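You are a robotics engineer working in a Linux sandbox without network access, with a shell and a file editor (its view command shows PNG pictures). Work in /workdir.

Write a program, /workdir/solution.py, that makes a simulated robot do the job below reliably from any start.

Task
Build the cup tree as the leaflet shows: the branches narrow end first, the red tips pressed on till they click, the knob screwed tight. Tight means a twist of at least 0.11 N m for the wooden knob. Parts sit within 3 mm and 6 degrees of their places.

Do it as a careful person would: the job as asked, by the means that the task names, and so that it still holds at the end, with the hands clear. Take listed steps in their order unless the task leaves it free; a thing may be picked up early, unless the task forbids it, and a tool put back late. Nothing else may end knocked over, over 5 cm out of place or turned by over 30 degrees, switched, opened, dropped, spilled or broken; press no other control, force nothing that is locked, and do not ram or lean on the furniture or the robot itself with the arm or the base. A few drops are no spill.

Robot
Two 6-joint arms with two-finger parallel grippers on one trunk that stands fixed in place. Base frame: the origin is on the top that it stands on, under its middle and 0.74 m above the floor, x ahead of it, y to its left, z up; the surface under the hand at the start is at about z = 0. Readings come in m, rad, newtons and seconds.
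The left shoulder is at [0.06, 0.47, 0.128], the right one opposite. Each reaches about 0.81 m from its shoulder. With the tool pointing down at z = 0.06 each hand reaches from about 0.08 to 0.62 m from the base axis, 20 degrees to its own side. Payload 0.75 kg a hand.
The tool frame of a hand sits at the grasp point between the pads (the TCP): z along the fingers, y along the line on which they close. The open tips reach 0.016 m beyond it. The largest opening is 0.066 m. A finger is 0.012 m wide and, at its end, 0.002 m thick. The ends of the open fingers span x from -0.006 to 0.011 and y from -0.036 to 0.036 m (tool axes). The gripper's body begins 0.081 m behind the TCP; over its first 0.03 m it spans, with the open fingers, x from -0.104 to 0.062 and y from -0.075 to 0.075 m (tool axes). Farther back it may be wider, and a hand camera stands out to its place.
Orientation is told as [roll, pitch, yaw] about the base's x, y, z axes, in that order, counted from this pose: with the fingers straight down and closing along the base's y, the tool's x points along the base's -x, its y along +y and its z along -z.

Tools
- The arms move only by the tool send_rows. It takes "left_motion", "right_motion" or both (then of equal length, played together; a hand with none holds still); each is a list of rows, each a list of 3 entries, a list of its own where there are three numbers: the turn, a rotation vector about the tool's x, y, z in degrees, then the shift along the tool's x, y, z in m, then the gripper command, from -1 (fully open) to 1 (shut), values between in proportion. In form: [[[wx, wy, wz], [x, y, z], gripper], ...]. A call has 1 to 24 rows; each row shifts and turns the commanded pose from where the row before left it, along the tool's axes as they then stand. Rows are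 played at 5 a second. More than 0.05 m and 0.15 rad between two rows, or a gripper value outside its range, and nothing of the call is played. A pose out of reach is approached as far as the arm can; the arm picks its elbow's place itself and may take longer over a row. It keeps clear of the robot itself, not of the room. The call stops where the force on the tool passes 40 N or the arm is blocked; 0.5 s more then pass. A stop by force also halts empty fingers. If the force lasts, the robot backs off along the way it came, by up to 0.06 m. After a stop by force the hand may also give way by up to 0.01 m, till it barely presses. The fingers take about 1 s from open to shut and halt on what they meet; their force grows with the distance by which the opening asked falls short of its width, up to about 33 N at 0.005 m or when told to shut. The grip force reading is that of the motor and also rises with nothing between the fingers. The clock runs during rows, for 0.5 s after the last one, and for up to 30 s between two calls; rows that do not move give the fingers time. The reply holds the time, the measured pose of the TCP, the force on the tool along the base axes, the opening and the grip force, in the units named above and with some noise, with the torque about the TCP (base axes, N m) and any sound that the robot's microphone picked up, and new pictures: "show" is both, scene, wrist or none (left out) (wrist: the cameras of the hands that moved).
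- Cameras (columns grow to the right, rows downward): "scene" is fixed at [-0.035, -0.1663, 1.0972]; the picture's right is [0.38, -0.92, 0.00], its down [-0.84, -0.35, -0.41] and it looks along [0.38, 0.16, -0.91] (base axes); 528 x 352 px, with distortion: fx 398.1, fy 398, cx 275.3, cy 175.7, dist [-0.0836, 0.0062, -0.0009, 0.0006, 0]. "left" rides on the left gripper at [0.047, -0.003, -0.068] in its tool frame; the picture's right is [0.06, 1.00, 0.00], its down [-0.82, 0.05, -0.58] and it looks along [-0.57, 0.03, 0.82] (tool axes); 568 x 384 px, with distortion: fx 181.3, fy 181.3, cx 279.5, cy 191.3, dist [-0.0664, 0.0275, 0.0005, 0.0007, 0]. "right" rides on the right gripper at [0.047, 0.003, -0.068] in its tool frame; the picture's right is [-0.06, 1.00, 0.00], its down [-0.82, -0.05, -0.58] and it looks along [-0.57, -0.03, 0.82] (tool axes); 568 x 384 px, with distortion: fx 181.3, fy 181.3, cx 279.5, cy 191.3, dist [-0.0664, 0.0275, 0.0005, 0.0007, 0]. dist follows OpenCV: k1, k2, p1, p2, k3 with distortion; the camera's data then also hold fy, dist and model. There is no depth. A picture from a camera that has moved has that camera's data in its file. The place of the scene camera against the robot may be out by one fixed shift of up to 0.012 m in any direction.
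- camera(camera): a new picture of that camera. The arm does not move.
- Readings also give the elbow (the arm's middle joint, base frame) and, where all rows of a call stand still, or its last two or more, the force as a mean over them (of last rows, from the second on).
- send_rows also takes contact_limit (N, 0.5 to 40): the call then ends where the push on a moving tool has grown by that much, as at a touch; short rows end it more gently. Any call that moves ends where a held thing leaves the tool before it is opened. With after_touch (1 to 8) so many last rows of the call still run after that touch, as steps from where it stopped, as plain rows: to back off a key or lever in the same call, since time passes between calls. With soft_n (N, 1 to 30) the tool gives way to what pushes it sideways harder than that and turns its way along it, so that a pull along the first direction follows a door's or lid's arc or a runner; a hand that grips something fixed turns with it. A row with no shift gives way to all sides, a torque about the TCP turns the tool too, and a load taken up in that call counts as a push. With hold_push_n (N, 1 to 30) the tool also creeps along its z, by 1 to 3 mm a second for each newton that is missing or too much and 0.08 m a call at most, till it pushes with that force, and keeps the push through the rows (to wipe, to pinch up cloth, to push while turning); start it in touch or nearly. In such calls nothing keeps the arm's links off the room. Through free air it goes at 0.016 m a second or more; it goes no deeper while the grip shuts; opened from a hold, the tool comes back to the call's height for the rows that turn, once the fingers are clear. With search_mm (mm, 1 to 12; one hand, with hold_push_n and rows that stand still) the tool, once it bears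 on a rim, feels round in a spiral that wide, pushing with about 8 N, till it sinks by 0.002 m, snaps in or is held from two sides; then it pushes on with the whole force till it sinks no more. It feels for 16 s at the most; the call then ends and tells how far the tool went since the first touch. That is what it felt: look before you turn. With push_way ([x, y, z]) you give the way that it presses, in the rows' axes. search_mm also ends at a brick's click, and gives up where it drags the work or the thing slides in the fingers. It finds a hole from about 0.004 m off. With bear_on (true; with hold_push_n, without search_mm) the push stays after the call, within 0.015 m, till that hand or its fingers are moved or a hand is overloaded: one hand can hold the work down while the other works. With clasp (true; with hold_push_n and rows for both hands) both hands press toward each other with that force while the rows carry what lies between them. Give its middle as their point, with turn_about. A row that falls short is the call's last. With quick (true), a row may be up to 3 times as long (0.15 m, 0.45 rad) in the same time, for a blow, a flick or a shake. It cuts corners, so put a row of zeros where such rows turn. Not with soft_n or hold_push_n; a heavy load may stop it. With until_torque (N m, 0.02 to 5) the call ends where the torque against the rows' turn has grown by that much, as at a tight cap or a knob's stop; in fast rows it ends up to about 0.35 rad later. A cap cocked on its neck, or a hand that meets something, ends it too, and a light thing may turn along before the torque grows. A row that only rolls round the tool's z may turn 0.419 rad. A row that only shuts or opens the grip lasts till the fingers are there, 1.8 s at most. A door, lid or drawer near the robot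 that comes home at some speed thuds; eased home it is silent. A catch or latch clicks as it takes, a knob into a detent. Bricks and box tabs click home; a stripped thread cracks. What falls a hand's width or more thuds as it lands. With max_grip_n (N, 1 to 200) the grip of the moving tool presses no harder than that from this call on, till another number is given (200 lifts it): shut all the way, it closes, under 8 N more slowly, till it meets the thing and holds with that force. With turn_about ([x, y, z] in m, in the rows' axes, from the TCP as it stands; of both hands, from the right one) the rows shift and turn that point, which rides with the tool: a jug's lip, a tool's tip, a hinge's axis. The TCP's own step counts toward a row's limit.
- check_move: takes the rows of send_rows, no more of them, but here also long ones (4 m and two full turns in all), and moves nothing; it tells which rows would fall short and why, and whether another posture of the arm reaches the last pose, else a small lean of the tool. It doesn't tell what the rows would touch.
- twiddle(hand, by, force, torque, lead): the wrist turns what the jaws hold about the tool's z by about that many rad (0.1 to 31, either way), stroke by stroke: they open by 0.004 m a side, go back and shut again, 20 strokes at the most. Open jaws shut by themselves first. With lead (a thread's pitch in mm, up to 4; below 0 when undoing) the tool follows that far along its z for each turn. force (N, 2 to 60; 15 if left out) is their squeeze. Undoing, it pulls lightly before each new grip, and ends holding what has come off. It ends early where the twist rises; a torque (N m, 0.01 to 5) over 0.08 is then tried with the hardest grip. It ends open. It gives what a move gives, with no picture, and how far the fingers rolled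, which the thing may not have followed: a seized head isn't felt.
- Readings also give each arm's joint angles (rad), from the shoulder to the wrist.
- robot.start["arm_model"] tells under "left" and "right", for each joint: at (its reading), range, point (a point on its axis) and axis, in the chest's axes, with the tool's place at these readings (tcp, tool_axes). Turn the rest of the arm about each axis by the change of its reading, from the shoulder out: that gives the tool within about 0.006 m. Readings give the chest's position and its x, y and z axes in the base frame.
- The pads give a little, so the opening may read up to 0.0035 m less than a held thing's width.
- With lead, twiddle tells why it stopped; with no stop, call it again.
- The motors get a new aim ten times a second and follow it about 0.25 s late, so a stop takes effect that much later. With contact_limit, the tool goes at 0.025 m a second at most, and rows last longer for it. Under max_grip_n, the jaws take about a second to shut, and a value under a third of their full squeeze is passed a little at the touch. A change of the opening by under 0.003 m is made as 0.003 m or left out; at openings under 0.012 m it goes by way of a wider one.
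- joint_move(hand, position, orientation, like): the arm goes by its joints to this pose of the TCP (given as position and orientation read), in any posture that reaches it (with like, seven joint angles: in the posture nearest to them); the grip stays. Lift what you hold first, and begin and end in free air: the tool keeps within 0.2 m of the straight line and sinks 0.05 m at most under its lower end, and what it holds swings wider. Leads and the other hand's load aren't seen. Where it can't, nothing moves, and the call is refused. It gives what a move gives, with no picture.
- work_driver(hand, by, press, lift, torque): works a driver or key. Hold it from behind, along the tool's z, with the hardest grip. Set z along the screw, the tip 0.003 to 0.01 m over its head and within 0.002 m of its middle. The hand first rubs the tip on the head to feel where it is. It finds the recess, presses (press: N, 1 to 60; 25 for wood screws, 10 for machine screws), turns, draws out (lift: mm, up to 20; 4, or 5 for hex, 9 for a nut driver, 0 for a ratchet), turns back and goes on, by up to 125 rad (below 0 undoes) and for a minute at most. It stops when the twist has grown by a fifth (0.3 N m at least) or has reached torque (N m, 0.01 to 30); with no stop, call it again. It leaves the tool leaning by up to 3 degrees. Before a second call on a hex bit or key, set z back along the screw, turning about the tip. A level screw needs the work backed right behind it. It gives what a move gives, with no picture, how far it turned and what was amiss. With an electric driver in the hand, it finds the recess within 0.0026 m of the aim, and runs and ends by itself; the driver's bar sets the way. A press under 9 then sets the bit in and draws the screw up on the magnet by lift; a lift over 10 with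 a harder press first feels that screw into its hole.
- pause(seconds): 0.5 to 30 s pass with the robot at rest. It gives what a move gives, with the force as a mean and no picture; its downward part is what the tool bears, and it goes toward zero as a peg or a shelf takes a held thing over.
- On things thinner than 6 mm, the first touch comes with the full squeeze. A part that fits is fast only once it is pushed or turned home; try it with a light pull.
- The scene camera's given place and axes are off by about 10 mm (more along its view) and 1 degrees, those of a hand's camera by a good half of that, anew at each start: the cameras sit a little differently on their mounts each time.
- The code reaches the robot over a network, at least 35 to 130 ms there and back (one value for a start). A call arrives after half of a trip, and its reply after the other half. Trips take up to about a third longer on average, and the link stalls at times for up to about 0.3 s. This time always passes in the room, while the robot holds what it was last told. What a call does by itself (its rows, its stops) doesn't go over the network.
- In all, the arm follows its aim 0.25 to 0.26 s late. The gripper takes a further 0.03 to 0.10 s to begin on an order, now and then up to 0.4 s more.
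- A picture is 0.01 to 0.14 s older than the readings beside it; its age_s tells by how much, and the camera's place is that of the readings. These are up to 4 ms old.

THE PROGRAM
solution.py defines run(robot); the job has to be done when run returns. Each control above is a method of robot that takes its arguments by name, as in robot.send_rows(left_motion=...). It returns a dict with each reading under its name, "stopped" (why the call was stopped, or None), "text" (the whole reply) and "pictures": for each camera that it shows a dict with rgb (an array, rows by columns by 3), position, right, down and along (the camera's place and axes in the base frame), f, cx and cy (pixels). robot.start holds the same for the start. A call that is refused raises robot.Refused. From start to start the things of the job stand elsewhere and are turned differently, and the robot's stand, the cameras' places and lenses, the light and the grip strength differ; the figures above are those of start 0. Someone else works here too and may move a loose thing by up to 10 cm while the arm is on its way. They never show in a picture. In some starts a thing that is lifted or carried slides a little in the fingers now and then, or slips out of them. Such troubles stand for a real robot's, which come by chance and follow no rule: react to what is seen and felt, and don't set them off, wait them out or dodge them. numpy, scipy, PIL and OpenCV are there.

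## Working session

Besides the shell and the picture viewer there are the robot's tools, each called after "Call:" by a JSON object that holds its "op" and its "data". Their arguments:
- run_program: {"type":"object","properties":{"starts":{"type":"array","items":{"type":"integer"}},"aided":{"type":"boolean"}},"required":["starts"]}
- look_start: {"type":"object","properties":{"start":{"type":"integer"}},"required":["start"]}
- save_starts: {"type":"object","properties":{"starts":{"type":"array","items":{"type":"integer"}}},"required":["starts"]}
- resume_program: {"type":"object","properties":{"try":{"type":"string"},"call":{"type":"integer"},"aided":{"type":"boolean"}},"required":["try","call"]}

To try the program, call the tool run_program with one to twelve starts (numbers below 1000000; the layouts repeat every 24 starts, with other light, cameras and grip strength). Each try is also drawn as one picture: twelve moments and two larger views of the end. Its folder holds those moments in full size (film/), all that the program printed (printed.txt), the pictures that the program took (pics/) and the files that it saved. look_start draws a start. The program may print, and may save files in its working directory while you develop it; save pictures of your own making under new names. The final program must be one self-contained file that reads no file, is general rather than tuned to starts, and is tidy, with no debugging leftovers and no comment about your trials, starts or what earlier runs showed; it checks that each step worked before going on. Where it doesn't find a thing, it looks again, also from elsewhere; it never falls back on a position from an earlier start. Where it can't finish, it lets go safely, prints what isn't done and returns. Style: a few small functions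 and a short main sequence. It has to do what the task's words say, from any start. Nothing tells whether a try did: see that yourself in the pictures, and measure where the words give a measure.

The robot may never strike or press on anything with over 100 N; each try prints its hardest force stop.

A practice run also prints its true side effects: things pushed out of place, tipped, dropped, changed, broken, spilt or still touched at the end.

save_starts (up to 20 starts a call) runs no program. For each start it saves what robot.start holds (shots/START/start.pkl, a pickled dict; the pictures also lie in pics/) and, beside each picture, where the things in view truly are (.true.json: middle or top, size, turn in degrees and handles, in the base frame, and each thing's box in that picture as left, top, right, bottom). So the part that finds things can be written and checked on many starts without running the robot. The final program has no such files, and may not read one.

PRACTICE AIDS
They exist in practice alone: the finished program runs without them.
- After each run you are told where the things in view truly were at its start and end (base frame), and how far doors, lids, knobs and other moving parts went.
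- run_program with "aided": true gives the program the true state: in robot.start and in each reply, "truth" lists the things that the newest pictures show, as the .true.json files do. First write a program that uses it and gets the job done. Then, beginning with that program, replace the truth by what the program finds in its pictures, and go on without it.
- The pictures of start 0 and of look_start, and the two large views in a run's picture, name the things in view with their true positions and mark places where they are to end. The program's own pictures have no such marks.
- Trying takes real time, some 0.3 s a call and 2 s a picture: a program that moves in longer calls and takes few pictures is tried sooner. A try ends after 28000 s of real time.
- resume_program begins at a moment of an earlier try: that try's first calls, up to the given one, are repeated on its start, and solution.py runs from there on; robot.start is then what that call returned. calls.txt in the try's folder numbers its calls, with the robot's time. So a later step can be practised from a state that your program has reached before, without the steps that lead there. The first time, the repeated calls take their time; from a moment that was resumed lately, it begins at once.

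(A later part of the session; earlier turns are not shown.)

Call:
{"op": "run_program", "data": {"starts": [170,201,202,203,204,205,206,207,208,209,210,211]}}

```text
start 170: the program ran to its end; ended at 1241 s after 696 calls; force stops 0; side effects: none; picture: runs/053_start170/film.png
truly, at the start (base frame, m): cup tree stand middle [0.335, 0.124, 0.106], turned -5.0 degrees; steel branch middle [0.345, 0.338, 0.051], turned -76.0 degrees; steel branch middle [0.39, 0.349, 0.051], turned -76.0 degrees; steel branch middle [0.435, 0.36, 0.051], turned -76.0 degrees; steel branch middle [0.479, 0.371, 0.051], turned -76.0 degrees; red tip cap middle [0.203, 0.226, 0.01], turned 169.0 degrees; red tip cap middle [0.332, -0.039, 0.01], turned -72.0 degrees; red tip cap middle [0.235, 0.164, 0.01], turned -87.0 degrees; red tip cap middle [0.146, 0.078, 0.01], turned 138.0 degrees; wooden knob middle [0.408, -0.009, 0.018], turned -123.0 degrees; wooden branch holder middle [0.412, 0.354, 0.012], turned 14.0 degrees; white rack base middle [0.325, -0.5, 0.02], turned -90.0 degrees; long bright tube middle [0.291, -0.23, 0.022], turned -90.0 degrees; long bright tube middle [0.322, -0.23, 0.022], turned -90.0 degrees; long bright tube middle [0.26, -0.23, 0.022], turned -90.0 degrees; long bright tube middle [0.229, -0.23, 0.022], turned -90.0 degrees
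truly, at the end (base frame, m): cup tree stand middle [0.326, 0.128, 0.106], turned -21.0 degrees; steel branch middle [0.28, 0.147, 0.116], turned 101.0 degrees; steel branch middle [0.308, 0.082, 0.171], turned -167.0 degrees; steel branch middle [0.373, 0.111, 0.116], turned -92.0 degrees; steel branch middle [0.344, 0.175, 0.171], turned -1.0 degrees; red tip cap middle [0.297, 0.053, 0.2], turned 171.0 degrees; red tip cap middle [0.251, 0.158, 0.145], turned 83.0 degrees; red tip cap middle [0.354, 0.204, 0.2], turned 96.0 degrees; red tip cap middle [0.402, 0.1, 0.145], turned 168.0 degrees; wooden knob middle [0.326, 0.128, 0.218], turned 74.0 degrees; white rack base middle [0.325, -0.5, 0.02], turned -90.0 degrees; wooden branch holder middle [0.404, 0.356, 0.012], turned 13.0 degrees; long bright tube middle [0.291, -0.23, 0.022], turned -90.0 degrees; long bright tube middle [0.322, -0.23, 0.022], turned -90.0 degrees; long bright tube middle [0.26, -0.23, 0.022], turned -90.0 degrees; long bright tube middle [0.229, -0.23, 0.022], turned -90.0 degrees
Trouble: the red tip is not where it was
The cup tree is built.

start 201: the program ran to its end; ended at 1089 s after 634 calls; force stops 0; side effects: none; picture: runs/053_start201/film.png
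truly, at the start (base frame, m): cup tree stand middle [0.274, 0.156, 0.106], turned 0.0 degrees; steel branch middle [0.251, 0.281, 0.051], turned -79.0 degrees; steel branch middle [0.296, 0.289, 0.051], turned -79.0 degrees; steel branch middle [0.341, 0.298, 0.051], turned -79.0 degrees; steel branch middle [0.386, 0.306, 0.051], turned -79.0 degrees; red tip cap middle [0.392, -0.1, 0.01], turned 16.0 degrees; red tip cap middle [0.458, 0.087, 0.01], turned -26.0 degrees; red tip cap middle [0.13, -0.094, 0.01], turned 69.0 degrees; red tip cap middle [0.406, 0.082, 0.01], turned 105.0 degrees; wooden knob middle [0.357, 0.019, 0.018], turned 114.0 degrees; white rack base middle [0.325, -0.55, 0.02], turned -90.0 degrees; long bright tube middle [0.291, -0.28, 0.022], turned -90.0 degrees; long bright tube middle [0.322, -0.28, 0.022], turned -90.0 degrees; wooden branch holder middle [0.318, 0.293, 0.012], turned 11.0 degrees; long bright tube middle [0.26, -0.28, 0.022], turned -90.0 degrees; long bright tube middle [0.229, -0.28, 0.022], turned -90.0 degrees
truly, at the end (base frame, m): cup tree stand middle [0.257, 0.157, 0.106], turned -158.0 degrees; steel branch middle [0.275, 0.111, 0.171], turned -104.0 degrees; steel branch middle [0.238, 0.204, 0.171], turned 57.0 degrees; steel branch middle [0.303, 0.175, 0.116], turned -38.0 degrees; steel branch middle [0.211, 0.138, 0.116], turned 132.0 degrees; red tip cap middle [0.333, 0.187, 0.145], turned 140.0 degrees; red tip cap middle [0.182, 0.126, 0.145], turned -150.0 degrees; red tip cap middle [0.227, 0.233, 0.2], turned -90.0 degrees; red tip cap middle [0.286, 0.082, 0.2], turned -158.0 degrees; wooden knob middle [0.257, 0.157, 0.218], turned -77.0 degrees; white rack base middle [0.325, -0.55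, 0.02], turned -90.0 degrees; long bright tube middle [0.291, -0.28, 0.022], turned -90.0 degrees; long bright tube middle [0.322, -0.28, 0.022], turned -90.0 degrees; wooden branch holder middle [0.314, 0.294, 0.012], turned 10.0 degrees; long bright tube middle [0.26, -0.28, 0.022], turned -90.0 degrees; long bright tube middle [0.229, -0.28, 0.022], turned -90.0 degrees
The cup tree is built.

start 202: the program ran to its end; ended at 1043 s after 590 calls; force stops 1, the hardest at 40 N; side effects: none; picture: runs/053_start202/film.png
truly, at the start (base frame, m): cup tree stand middle [0.337, 0.134, 0.106], turned -33.0 degrees; steel branch middle [0.157, 0.301, 0.051], turned -97.0 degrees; steel branch middle [0.202, 0.295, 0.051], turned -97.0 degrees; steel branch middle [0.248, 0.29, 0.051], turned -97.0 degrees; steel branch middle [0.293, 0.284, 0.051], turned -97.0 degrees; red tip cap middle [0.247, -0.047, 0.01], turned -33.0 degrees; red tip cap middle [0.213, -0.125, 0.01], turned -52.0 degrees; red tip cap middle [0.193, 0.02, 0.01], turned -29.0 degrees; red tip cap middle [0.288, -0.066, 0.01], turned -72.0 degrees; wooden knob middle [0.342, -0.074, 0.018], turned 142.0 degrees; white rack base middle [0.325, -0.55, 0.02], turned -90.0 degrees; wooden branch holder middle [0.225, 0.293, 0.012], turned -7.0 degrees; long bright tube middle [0.291, -0.28, 0.022], turned -90.0 degrees; long bright tube middle [0.322, -0.28, 0.022], turned -90.0 degrees; long bright tube middle [0.26, -0.28, 0.022], turned -90.0 degrees; long bright tube middle [0.229, -0.28, 0.022], turned -90.0 degrees
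truly, at the end (base frame, m): cup tree stand middle [0.33, 0.144, 0.106], turned 161.0 degrees; steel branch middle [0.283, 0.16, 0.116], turned 168.0 degrees; steel branch middle [0.313, 0.097, 0.171], turned -166.0 degrees; steel branch middle [0.346, 0.191, 0.171], turned 37.0 degrees; steel branch middle [0.377, 0.128, 0.116], turned -95.0 degrees; red tip cap middle [0.357, 0.221, 0.2], turned 98.0 degrees; red tip cap middle [0.406, 0.117, 0.145], turned 8.0 degrees; red tip cap middle [0.253, 0.17, 0.145], turned -152.0 degrees; red tip cap middle [0.303, 0.067, 0.2], turned -115.0 degrees; wooden knob middle [0.33, 0.144, 0.218], turned -82.0 degrees; white rack base middle [0.325, -0.55, 0.02], turned -90.0 degrees; long bright tube middle [0.291, -0.28, 0.022], turned -90.0 degrees; long bright tube middle [0.322, -0.28, 0.022], turned -90.0 degrees; long bright tube middle [0.26, -0.28, 0.022], turned -90.0 degrees; wooden branch holder middle [0.221, 0.296, 0.012], turned -7.0 degrees; long bright tube middle [0.229, -0.28, 0.022], turned -90.0 degrees
The cup tree is built.

start 203: the program ran to its end; ended at 1173 s after 664 calls; force stops 0; side effects: none; picture: runs/053_start203/film.png
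truly, at the start (base frame, m): cup tree stand middle [0.187, 0.118, 0.106], turned -23.0 degrees; steel branch middle [0.247, 0.31, 0.051], turned -81.0 degrees; steel branch middle [0.292, 0.317, 0.051], turned -81.0 degrees; steel branch middle [0.337, 0.325, 0.051], turned -81.0 degrees; steel branch middle [0.383, 0.332, 0.051], turned -81.0 degrees; red tip cap middle [0.244, -0.131, 0.01], turned -156.0 degrees; red tip cap middle [0.244, -0.058, 0.01], turned -86.0 degrees; red tip cap middle [0.353, 0.192, 0.01], turned 43.0 degrees; red tip cap middle [0.254, -0.011, 0.01], turned 172.0 degrees; wooden knob middle [0.447, -0.192, 0.018], turned -68.0 degrees; white rack base middle [0.325, -0.55, 0.02], turned -90.0 degrees; wooden branch holder middle [0.315, 0.321, 0.012], turned 9.0 degrees; long bright tube middle [0.291, -0.28, 0.022], turned -90.0 degrees; long bright tube middle [0.322, -0.28, 0.022], turned -90.0 degrees; long bright tube middle [0.26, -0.28, 0.022], turned -90.0 degrees; long bright tube middle [0.229, -0.28, 0.022], turned -90.0 degrees
truly, at the end (base frame, m): cup tree stand middle [0.179, 0.118, 0.106], turned -44.0 degrees; steel branch middle [0.143, 0.152, 0.116], turned 85.0 degrees; steel branch middle [0.144, 0.082, 0.171], turned 170.0 degrees; steel branch middle [0.215, 0.083, 0.116], turned -121.0 degrees; steel branch middle [0.213, 0.154, 0.171], turned -26.0 degrees; red tip cap middle [0.234, 0.177, 0.2], turned 83.0 degrees; red tip cap middle [0.123, 0.059, 0.2], turned -68.0 degrees; red tip cap middle [0.237, 0.061, 0.145], turned 64.0 degrees; red tip cap middle [0.12, 0.173, 0.145], turned 135.0 degrees; wooden knob middle [0.179, 0.118, 0.218], turned 172.0 degrees; white rack base middle [0.325,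 -0.55, 0.02], turned -90.0 degrees; wooden branch holder middle [0.312, 0.322, 0.012], turned 9.0 degrees; long bright tube middle [0.291, -0.28, 0.022], turned -90.0 degrees; long bright tube middle [0.322, -0.28, 0.022], turned -90.0 degrees; long bright tube middle [0.26, -0.28, 0.022], turned -90.0 degrees; long bright tube middle [0.229, -0.28, 0.022], turned -90.0 degrees
Trouble: the red tip is not where it was
The cup tree is built.

start 204: the program ran to its end; ended at 1140 s after 645 calls; force stops 0; side effects: none; picture: runs/053_start204/film.png
truly, at the start (base frame, m): cup tree stand middle [0.141, 0.156, 0.106], turned -180.0 degrees; steel branch middle [0.295, 0.339, 0.051], turned -89.0 degrees; steel branch middle [0.341, 0.339, 0.051], turned -89.0 degrees; steel branch middle [0.387, 0.34, 0.051], turned -89.0 degrees; steel branch middle [0.433, 0.34, 0.051], turned -89.0 degrees; red tip cap middle [0.37, 0.063, 0.01], turned 24.0 degrees; red tip cap middle [0.446, 0.113, 0.01], turned -42.0 degrees; red tip cap middle [0.524, 0.269, 0.01], turned 36.0 degrees; red tip cap middle [0.305, 0.274, 0.01], turned -3.0 degrees; wooden knob middle [0.468, 0.025, 0.018], turned -122.0 degrees; wooden branch holder middle [0.364, 0.339, 0.012], turned 1.0 degrees; white rack base middle [0.375, -0.5, 0.02], turned -90.0 degrees; long bright tube middle [0.31, -0.23, 0.022], turned -90.0 degrees; long bright tube middle [0.279, -0.23, 0.022], turned -90.0 degrees; long bright tube middle [0.341, -0.23, 0.022], turned -90.0 degrees; long bright tube middle [0.248, -0.23, 0.022], turned -90.0 degrees
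truly, at the end (base frame, m): cup tree stand middle [0.135, 0.164, 0.106], turned 164.0 degrees; steel branch middle [0.149, 0.212, 0.171], turned 15.0 degrees; steel branch middle [0.087, 0.177, 0.116], turned 93.0 degrees; steel branch middle [0.121, 0.116, 0.171], turned 178.0 degrees; steel branch middle [0.183, 0.151, 0.116], turned -91.0 degrees; red tip cap middle [0.213, 0.142, 0.145], turned 70.0 degrees; red tip cap middle [0.057, 0.185, 0.145], turned 172.0 degrees; red tip cap middle [0.113, 0.086, 0.2], turned -29.0 degrees; red tip cap middle [0.157, 0.242, 0.2], turned 158.0 degrees; wooden knob middle [0.135, 0.164, 0.218], turned -14.0 degrees; white rack base middle [0.375, -0.5, 0.02], turned -90.0 degrees; wooden branch holder middle [0.357, 0.34, 0.012], turned 1.0 degrees; long bright tube middle [0.31, -0.23, 0.022], turned -90.0 degrees; long bright tube middle [0.279, -0.23, 0.022], turned -90.0 degrees; long bright tube middle [0.341, -0.23, 0.022], turned -90.0 degrees; long bright tube middle [0.248, -0.23, 0.022], turned -90.0 degrees
The cup tree is built.

start 205: the program ran to its end; ended at 1322 s after 776 calls; force stops 2, the hardest at 40 N; side effects: none; picture: runs/053_start205/film.png
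truly, at the start (base frame, m): cup tree stand middle [0.222, -0.022, 0.106], turned 159.0 degrees; steel branch middle [0.139, 0.199, 0.051], turned -96.0 degrees; steel branch middle [0.185, 0.195, 0.051], turned -96.0 degrees; steel branch middle [0.23, 0.191, 0.051], turned -96.0 degrees; steel branch middle [0.276, 0.186, 0.051], turned -96.0 degrees; red tip cap middle [0.224, 0.098, 0.01], turned 6.0 degrees; red tip cap middle [0.398, -0.147, 0.01], turned -80.0 degrees; red tip cap middle [0.449, 0.007, 0.01], turned 152.0 degrees; red tip cap middle [0.381, 0.046, 0.01], turned 90.0 degrees; wooden knob middle [0.396, 0.144, 0.018], turned -72.0 degrees; leaflet middle [0.561, 0.249, 0.133], turned -90.0 degrees; wooden branch holder middle [0.208, 0.193, 0.012], turned -6.0 degrees; long bright tube middle [0.272, -0.28, 0.022], turned -90.0 degrees; long bright tube middle [0.241, -0.28, 0.022], turned -90.0 degrees; long bright tube middle [0.21, -0.28, 0.022], turned -90.0 degrees; long bright tube middle [0.179, -0.28, 0.022], turned -90.0 degrees
truly, at the end (base frame, m): cup tree stand middle [0.161, 0.018, 0.106], turned 29.0 degrees; steel branch middle [0.204, 0.042, 0.116], turned -8.0 degrees; steel branch middle [0.136, 0.062, 0.171], turned 118.0 degrees; steel branch middle [0.117, -0.006, 0.116], turned 153.0 degrees; steel branch middle [0.185, -0.025, 0.171], turned -117.0 degrees; red tip cap middle [0.232, 0.057, 0.145], turned 84.0 degrees; red tip cap middle [0.121, 0.089, 0.2], turned 103.0 degrees; red tip cap middle [0.2, -0.053, 0.2], turned 119.0 degrees; red tip cap middle [0.09, -0.021, 0.145], turned -21.0 degrees; wooden knob middle [0.161, 0.018, 0.218], turned 29.0 degrees; white rack base middle [0.275, -0.55, 0.02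], turned -90.0 degrees; long bright tube middle [0.272, -0.28, 0.022], turned -90.0 degrees; black side rail middle [0.33, -0.29, 0.017], turned 0.0 degrees; long bright tube middle [0.241, -0.28, 0.022], turned -90.0 degrees; teal locking strip middle [0.382, -0.315, 0.007], turned 0.0 degrees; long bright tube middle [0.21, -0.28, 0.022], turned -90.0 degrees
The cup tree is built.

start 206: the program ran to its end; ended at 1220 s after 707 calls; force stops 1, the hardest at 40 N; side effects: none; picture: runs/053_start206/film.png
truly, at the start (base frame, m): cup tree stand middle [0.367, 0.032, 0.106], turned -83.0 degrees; steel branch middle [0.272, 0.252, 0.051], turned -92.0 degrees; steel branch middle [0.318, 0.251, 0.051], turned -92.0 degrees; steel branch middle [0.364, 0.249, 0.051], turned -92.0 degrees; steel branch middle [0.41, 0.247, 0.051], turned -92.0 degrees; red tip cap middle [0.264, 0.071, 0.01], turned 105.0 degrees; red tip cap middle [0.211, 0.078, 0.01], turned 128.0 degrees; red tip cap middle [0.124, -0.069, 0.01], turned 7.0 degrees; red tip cap middle [0.374, -0.097, 0.01], turned -66.0 degrees; wooden knob middle [0.418, 0.165, 0.018], turned -123.0 degrees; wooden branch holder middle [0.341, 0.25, 0.012], turned -2.0 degrees; leaflet middle [0.614, 0.226, 0.133], turned -97.0 degrees; long bright tube middle [0.291, -0.28, 0.022], turned -90.0 degrees; long bright tube middle [0.26, -0.28, 0.022], turned -90.0 degrees; long bright tube middle [0.322, -0.28, 0.022], turned -90.0 degrees; long bright tube middle [0.229, -0.28, 0.022], turned -90.0 degrees
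truly, at the end (base frame, m): cup tree stand middle [0.342, 0.099, 0.106], turned -121.0 degrees; steel branch middle [0.385, 0.073, 0.171], turned -87.0 degrees; steel branch middle [0.368, 0.141, 0.116], turned 1.0 degrees; steel branch middle [0.317, 0.056, 0.116], turned 166.0 degrees; steel branch middle [0.299, 0.124, 0.171], turned 80.0 degrees; red tip cap middle [0.384, 0.168, 0.145], turned -70.0 degrees; red tip cap middle [0.412, 0.057, 0.2], turned 106.0 degrees; red tip cap middle [0.301, 0.029, 0.145], turned 14.0 degrees; red tip cap middle [0.272, 0.139, 0.2], turned -140.0 degrees; wooden knob middle [0.342, 0.099, 0.218], turned -23.0 degrees; white rack base middle [0.325, -0.55, 0.02], turned -90.0 degrees; long bright tube middle [0.291, -0.28, 0.022], turned -90.0 degrees; long bright tube middle [0.322, -0.28, 0.022], turned -90.0 degrees; long bright tube middle [0.26, -0.28, 0.022], turned -90.0 degrees; long bright tube middle [0.229, -0.28, 0.022], turned -90.0 degrees; black side rail middle [0.38, -0.29, 0.017], turned 0.0 degrees
The cup tree is built.

start 207: the program ran to its end; ended at 1317 s after 724 calls; force stops 1, the hardest at 40 N; side effects: none; picture: runs/053_start207/film.png
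truly, at the start (base frame, m): cup tree stand middle [0.237, 0.073, 0.106], turned 56.0 degrees; steel branch middle [0.231, 0.325, 0.051], turned -108.0 degrees; steel branch middle [0.274, 0.311, 0.051], turned -108.0 degrees; steel branch middle [0.318, 0.297, 0.051], turned -108.0 degrees; steel branch middle [0.362, 0.284, 0.051], turned -108.0 degrees; red tip cap middle [0.075, -0.008, 0.01], turned 111.0 degrees; red tip cap middle [0.341, -0.083, 0.01], turned 98.0 degrees; red tip cap middle [0.154, -0.127, 0.01], turned -45.0 degrees; red tip cap middle [0.361, -0.001, 0.01], turned 91.0 degrees; wooden knob middle [0.39, -0.124, 0.018], turned 171.0 degrees; wooden branch holder middle [0.296, 0.304, 0.012], turned -18.0 degrees; white rack base middle [0.325, -0.55, 0.02], turned -90.0 degrees; leaflet middle [0.576, 0.271, 0.133], turned -77.0 degrees; long bright tube middle [0.291, -0.28, 0.022], turned -90.0 degrees; long bright tube middle [0.322, -0.28, 0.022], turned -90.0 degrees; long bright tube middle [0.26, -0.28, 0.022], turned -90.0 degrees
truly, at the end (base frame, m): cup tree stand middle [0.231, 0.087, 0.106], turned 50.0 degrees; steel branch middle [0.192, 0.119, 0.171], turned 67.0 degrees; steel branch middle [0.263, 0.125, 0.116], turned -26.0 degrees; steel branch middle [0.269, 0.055, 0.171], turned -115.0 degrees; steel branch middle [0.199, 0.049, 0.116], turned 147.0 degrees; red tip cap middle [0.283, 0.149, 0.145], turned -89.0 degrees; red tip cap middle [0.168, 0.139, 0.2], turned 33.0 degrees; red tip cap middle [0.179, 0.025, 0.145], turned -83.0 degrees; red tip cap middle [0.293, 0.035, 0.2], turned 151.0 degrees; wooden knob middle [0.231, 0.087, 0.218], turned -38.0 degrees; white rack base middle [0.325, -0.55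, 0.02], turned -90.0 degrees; wooden branch holder middle [0.289, 0.308, 0.012], turned -18.0 degrees; long bright tube middle [0.291, -0.28, 0.022], turned -90.0 degrees; long bright tube middle [0.322, -0.28, 0.022], turned -90.0 degrees; long bright tube middle [0.26, -0.28, 0.022], turned -90.0 degrees; long bright tube middle [0.229, -0.28, 0.022], turned -90.0 degrees
The cup tree is built.

start 208: the program ran to its end; ended at 897 s after 506 calls; force stops 0; side effects: none; picture: runs/053_start208/film.png
truly, at the start (base frame, m): cup tree stand middle [0.222, 0.275, 0.106], turned -81.0 degrees; steel branch middle [0.261, 0.417, 0.051], turned -98.0 degrees; steel branch middle [0.306, 0.41, 0.051], turned -98.0 degrees; steel branch middle [0.352, 0.404, 0.051], turned -98.0 degrees; steel branch middle [0.397, 0.398, 0.051], turned -98.0 degrees; red tip cap middle [0.265, 0.076, 0.01], turned 37.0 degrees; red tip cap middle [0.268, 0.119, 0.01], turned 23.0 degrees; red tip cap middle [0.343, 0.185, 0.01], turned -40.0 degrees; red tip cap middle [0.461, 0.035, 0.01], turned -40.0 degrees; wooden knob middle [0.393, 0.153, 0.018], turned -85.0 degrees; white rack base middle [0.325, -0.45, 0.02], turned -90.0 degrees; wooden branch holder middle [0.329, 0.407, 0.012], turned -8.0 degrees; leaflet middle [0.602, 0.379, 0.133], turned -98.0 degrees; leaflet middle [0.629, -0.45, 0.133], turned -90.0 degrees; black side rail middle [0.38, -0.71, 0.017], turned 0.0 degrees; wooden tube cradle middle [0.26, -0.72, 0.011], turned -90.0 degrees
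truly, at the end (base frame, m): cup tree stand middle [0.22, 0.28, 0.106], turned 5.0 degrees; steel branch middle [0.215, 0.33, 0.171], turned 43.0 degrees; steel branch middle [0.224, 0.23, 0.171], turned -171.0 degrees; steel branch middle [0.17, 0.275, 0.116], turned 84.0 degrees; steel branch middle [0.269, 0.284, 0.116], turned -73.0 degrees; red tip cap middle [0.228, 0.199, 0.2], turned 9.0 degrees; red tip cap middle [0.139, 0.272, 0.145], turned 137.0 degrees; red tip cap middle [0.212, 0.361, 0.2], turned -47.0 degrees; red tip cap middle [0.3, 0.287, 0.145], turned 23.0 degrees; wooden knob middle [0.22, 0.28, 0.218], turned 25.0 degrees; white rack base middle [0.325, -0.45, 0.02], turned -90.0 degrees; wooden branch holder middle [0.321, 0.409, 0.012], turned -7.0 degrees; leaflet middle [0.602, 0.379, 0.133], turned -98.0 degrees; leaflet middle [0.629, -0.45, 0.133], turned -90.0 degrees; black side rail middle [0.38, -0.71, 0.017], turned 0.0 degrees; wooden tube cradle middle [0.26, -0.72, 0.011], turned -90.0 degrees
The cup tree is built.

start 209: the program ran to its end; ended at 1157 s after 654 calls; force stops 0; side effects: none; picture: runs/053_start209/film.png
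truly, at the start (base frame, m): cup tree stand middle [0.223, 0.118, 0.106], turned -98.0 degrees; steel branch middle [0.172, 0.355, 0.051], turned -110.0 degrees; steel branch middle [0.215, 0.339, 0.051], turned -110.0 degrees; steel branch middle [0.259, 0.323, 0.051], turned -110.0 degrees; steel branch middle [0.302, 0.307, 0.051], turned -110.0 degrees; red tip cap middle [0.209, 0.015, 0.01], turned -171.0 degrees; red tip cap middle [0.094, 0.14, 0.01], turned -112.0 degrees; red tip cap middle [0.435, 0.162, 0.01], turned -24.0 degrees; red tip cap middle [0.261, -0.014, 0.01], turned -177.0 degrees; wooden knob middle [0.371, 0.023, 0.018], turned -65.0 degrees; white rack base middle [0.275, -0.55, 0.02], turned -90.0 degrees; wooden branch holder middle [0.237, 0.331, 0.012], turned -20.0 degrees; long bright tube middle [0.272, -0.28, 0.022], turned -90.0 degrees; black side rail middle [0.33, -0.29, 0.017], turned 0.0 degrees; long bright tube middle [0.241, -0.28, 0.022], turned -90.0 degrees; teal locking strip middle [0.382, -0.315, 0.007], turned 0.0 degrees
truly, at the end (base frame, m): cup tree stand middle [0.219, 0.134, 0.106], turned 159.0 degrees; steel branch middle [0.173, 0.152, 0.116], turned 30.0 degrees; steel branch middle [0.201, 0.087, 0.171], turned 124.0 degrees; steel branch middle [0.237, 0.18, 0.171], turned -20.0 degrees; steel branch middle [0.266, 0.115, 0.116], turned -112.0 degrees; red tip cap middle [0.249, 0.209, 0.2], turned 68.0 degrees; red tip cap middle [0.19, 0.058, 0.2], turned 115.0 degrees; red tip cap middle [0.144, 0.164, 0.145], turned -176.0 degrees; red tip cap middle [0.295, 0.104, 0.145], turned 135.0 degrees; wooden knob middle [0.219, 0.134, 0.218], turned -7.0 degrees; white rack base middle [0.275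, -0.55, 0.02], turned -90.0 degrees; wooden branch holder middle [0.233, 0.336, 0.012], turned -22.0 degrees; long bright tube middle [0.272, -0.28, 0.022], turned -90.0 degrees; black side rail middle [0.33, -0.29, 0.017], turned 0.0 degrees; long bright tube middle [0.241, -0.28, 0.022], turned -90.0 degrees; teal locking strip middle [0.382, -0.315, 0.007], turned 0.0 degrees
Trouble: the knob is not where it was
The cup tree is built.

start 210: the program ran to its end; ended at 1184 s after 651 calls; force stops 0; side effects: none; picture: runs/053_start210/film.png
truly, at the start (base frame, m): cup tree stand middle [0.396, 0.23, 0.106], turned -88.0 degrees; steel branch middle [0.258, 0.374, 0.051], turned -88.0 degrees; steel branch middle [0.304, 0.376, 0.051], turned -88.0 degrees; steel branch middle [0.35, 0.378, 0.051], turned -88.0 degrees; steel branch middle [0.396, 0.38, 0.051], turned -88.0 degrees; red tip cap middle [0.23, 0.136, 0.01], turned 81.0 degrees; red tip cap middle [0.322, -0.05, 0.01], turned -140.0 degrees; red tip cap middle [0.221, 0.212, 0.01], turned -94.0 degrees; red tip cap middle [0.438, 0.062, 0.01], turned -89.0 degrees; wooden knob middle [0.391, 0.108, 0.018], turned -10.0 degrees; white rack base middle [0.325, -0.5, 0.02], turned -90.0 degrees; wooden branch holder middle [0.327, 0.377, 0.012], turned 2.0 degrees; leaflet middle [0.583, 0.227, 0.133], turned -90.0 degrees; long bright tube middle [0.291, -0.23, 0.022], turned -90.0 degrees; long bright tube middle [0.322, -0.23, 0.022], turned -90.0 degrees; long bright tube middle [0.26, -0.23, 0.022], turned -90.0 degrees
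truly, at the end (base frame, m): cup tree stand middle [0.394, 0.237, 0.106], turned 87.0 degrees; steel branch middle [0.345, 0.24, 0.171], turned 143.0 degrees; steel branch middle [0.444, 0.234, 0.171], turned -79.0 degrees; steel branch middle [0.392, 0.187, 0.116], turned -164.0 degrees; steel branch middle [0.397, 0.287, 0.116], turned 31.0 degrees; red tip cap middle [0.313, 0.242, 0.2], turned -74.0 degrees; red tip cap middle [0.391, 0.156, 0.145], turned 180.0 degrees; red tip cap middle [0.399, 0.318, 0.145], turned 0.0 degrees; red tip cap middle [0.475, 0.232, 0.2], turned -94.0 degrees; wooden knob middle [0.394, 0.237, 0.218], turned 140.0 degrees; white rack base middle [0.325, -0.5, 0.02], turned -90.0 degrees; wooden branch holder middle [0.319, 0.378, 0.012], turned 2.0 degrees; long bright tube middle [0.291, -0.23, 0.022], turned -90.0 degrees; long bright tube middle [0.322, -0.23, 0.022], turned -90.0 degrees; long bright tube middle [0.26, -0.23, 0.022], turned -90.0 degrees; long bright tube middle [0.229, -0.23, 0.022], turned -90.0 degrees
The cup tree is built.

start 211: the program ran to its end; ended at 1014 s after 597 calls; force stops 0; side effects: none; picture: runs/053_start211/film.png
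truly, at the start (base frame, m): cup tree stand middle [0.249, 0.205, 0.106], turned 86.0 degrees; steel branch middle [0.184, 0.346, 0.051], turned -72.0 degrees; steel branch middle [0.228, 0.36, 0.051], turned -72.0 degrees; steel branch middle [0.272, 0.374, 0.051], turned -72.0 degrees; steel branch middle [0.316, 0.388, 0.051], turned -72.0 degrees; red tip cap middle [0.451, 0.092, 0.01], turned 166.0 degrees; red tip cap middle [0.203, 0.1, 0.01], turned 170.0 degrees; red tip cap middle [0.384, 0.201, 0.01], turned -152.0 degrees; red tip cap middle [0.298, -0.071, 0.01], turned 9.0 degrees; wooden knob middle [0.369, 0.102, 0.018], turned 21.0 degrees; wooden branch holder middle [0.25, 0.367, 0.012], turned 18.0 degrees; white rack base middle [0.325, -0.5, 0.02], turned -90.0 degrees; long bright tube middle [0.291, -0.23, 0.022], turned -90.0 degrees; long bright tube middle [0.322, -0.23, 0.022], turned -90.0 degrees; long bright tube middle [0.26, -0.23, 0.022], turned -90.0 degrees; long bright tube middle [0.229, -0.23, 0.022], turned -90.0 degrees
truly, at the end (base frame, m): cup tree stand middle [0.248, 0.204, 0.106], turned 81.0 degrees; steel branch middle [0.297, 0.197, 0.171], turned -113.0 degrees; steel branch middle [0.199, 0.212, 0.171], turned 92.0 degrees; steel branch middle [0.256, 0.253, 0.116], turned 21.0 degrees; steel branch middle [0.241, 0.155, 0.116], turned -169.0 degrees; red tip cap middle [0.236, 0.124, 0.145], turned 160.0 degrees; red tip cap middle [0.168, 0.217, 0.2], turned 53.0 degrees; red tip cap middle [0.328, 0.192, 0.2], turned -88.0 degrees; red tip cap middle [0.261, 0.284, 0.145], turned 158.0 degrees; wooden knob middle [0.248, 0.204, 0.218], turned 153.0 degrees; white rack base middle [0.325, -0.5, 0.02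], turned -90.0 degrees; wooden branch holder middle [0.244, 0.37, 0.012], turned 18.0 degrees; long bright tube middle [0.291, -0.23, 0.022], turned -90.0 degrees; long bright tube middle [0.322, -0.23, 0.022], turned -90.0 degrees; long bright tube middle [0.26, -0.23, 0.022], turned -90.0 degrees; long bright tube middle [0.229, -0.23, 0.022], turned -90.0 degrees
The cup tree is built.
```

```bash
cd /workdir; for d in runs/053*; do echo "$d $(grep -c '\] peck' $d/dbg.txt) pecks; $(grep -c 'NO CLICK' $d/dbg.txt) noclick; clicks $(grep ' CLICK' $d/dbg.txt | awk '{printf "%s ", $NF}'); $(grep twists $d/dbg.txt | tail -1 | cut -c1-150 | sed 's/  */ /g')"; done
```

```text
runs/053_start170 9 pecks; 0 noclick; clicks 20 30 30 20 ; [668] twists [0. 0. 0.11 0.14 0.11 0.2 0.28 0.32 0.35] 1.44
runs/053_start201 9 pecks; 0 noclick; clicks 25 35 30 ; [607] twists [ 0. -0.05 0.1 0.37 0.36] 1.32
runs/053_start202 9 pecks; 0 noclick; clicks 25 35 35 35 ; [562] twists [0. 0.01 0.17 0.11 0.3 0.48] 1.23
runs/053_start203 9 pecks; 0 noclick; clicks 25 35 25 ; [636] twists [0. 0.02 0.14 0.14 0.29 0.32] 1.22
runs/053_start204 15 pecks; 0 noclick; clicks 30 35 30 15 ; [617] twists [ 0. -0.02 0.09 0.23 0.46 0.29] 1.28
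runs/053_start205 12 pecks; 0 noclick; clicks 35 30 20 35 ; [749] twists [0. 0.03 0.17 0.21 0.28 0.4 0.2 0.3 0.38] 1.41
runs/053_start206 10 pecks; 0 noclick; clicks 35 35 30 25 ; [678] twists [0. 0.08 0.24 0.35 0.35] 1.27
runs/053_start207 10 pecks; 0 noclick; clicks 30 35 35 35 ; [696] twists [0. 0.06 0.22 0.35 0.48] 1.18
runs/053_start208 9 pecks; 0 noclick; clicks 25 35 20 ; [478] twists [0. 0.14 0.22 0.17 0.18 0.1 0.09 0.21 0.28 0.33] 1.14
runs/053_start209 10 pecks; 0 noclick; clicks 30 30 30 35 ; [626] twists [0. 0.04 0.16 0.18 0.22 0.43 0.22 0.34 0.46] -0.12
runs/053_start210 14 pecks; 0 noclick; clicks 30 30 30 35 ; [623] twists [0. 0.05 0.18 0.38 0.36] 1.29
runs/053_start211 9 pecks; 0 noclick; clicks 25 25 35 25 ; [569] twists [0. 0.16 0.38 0.31] 1.54
```

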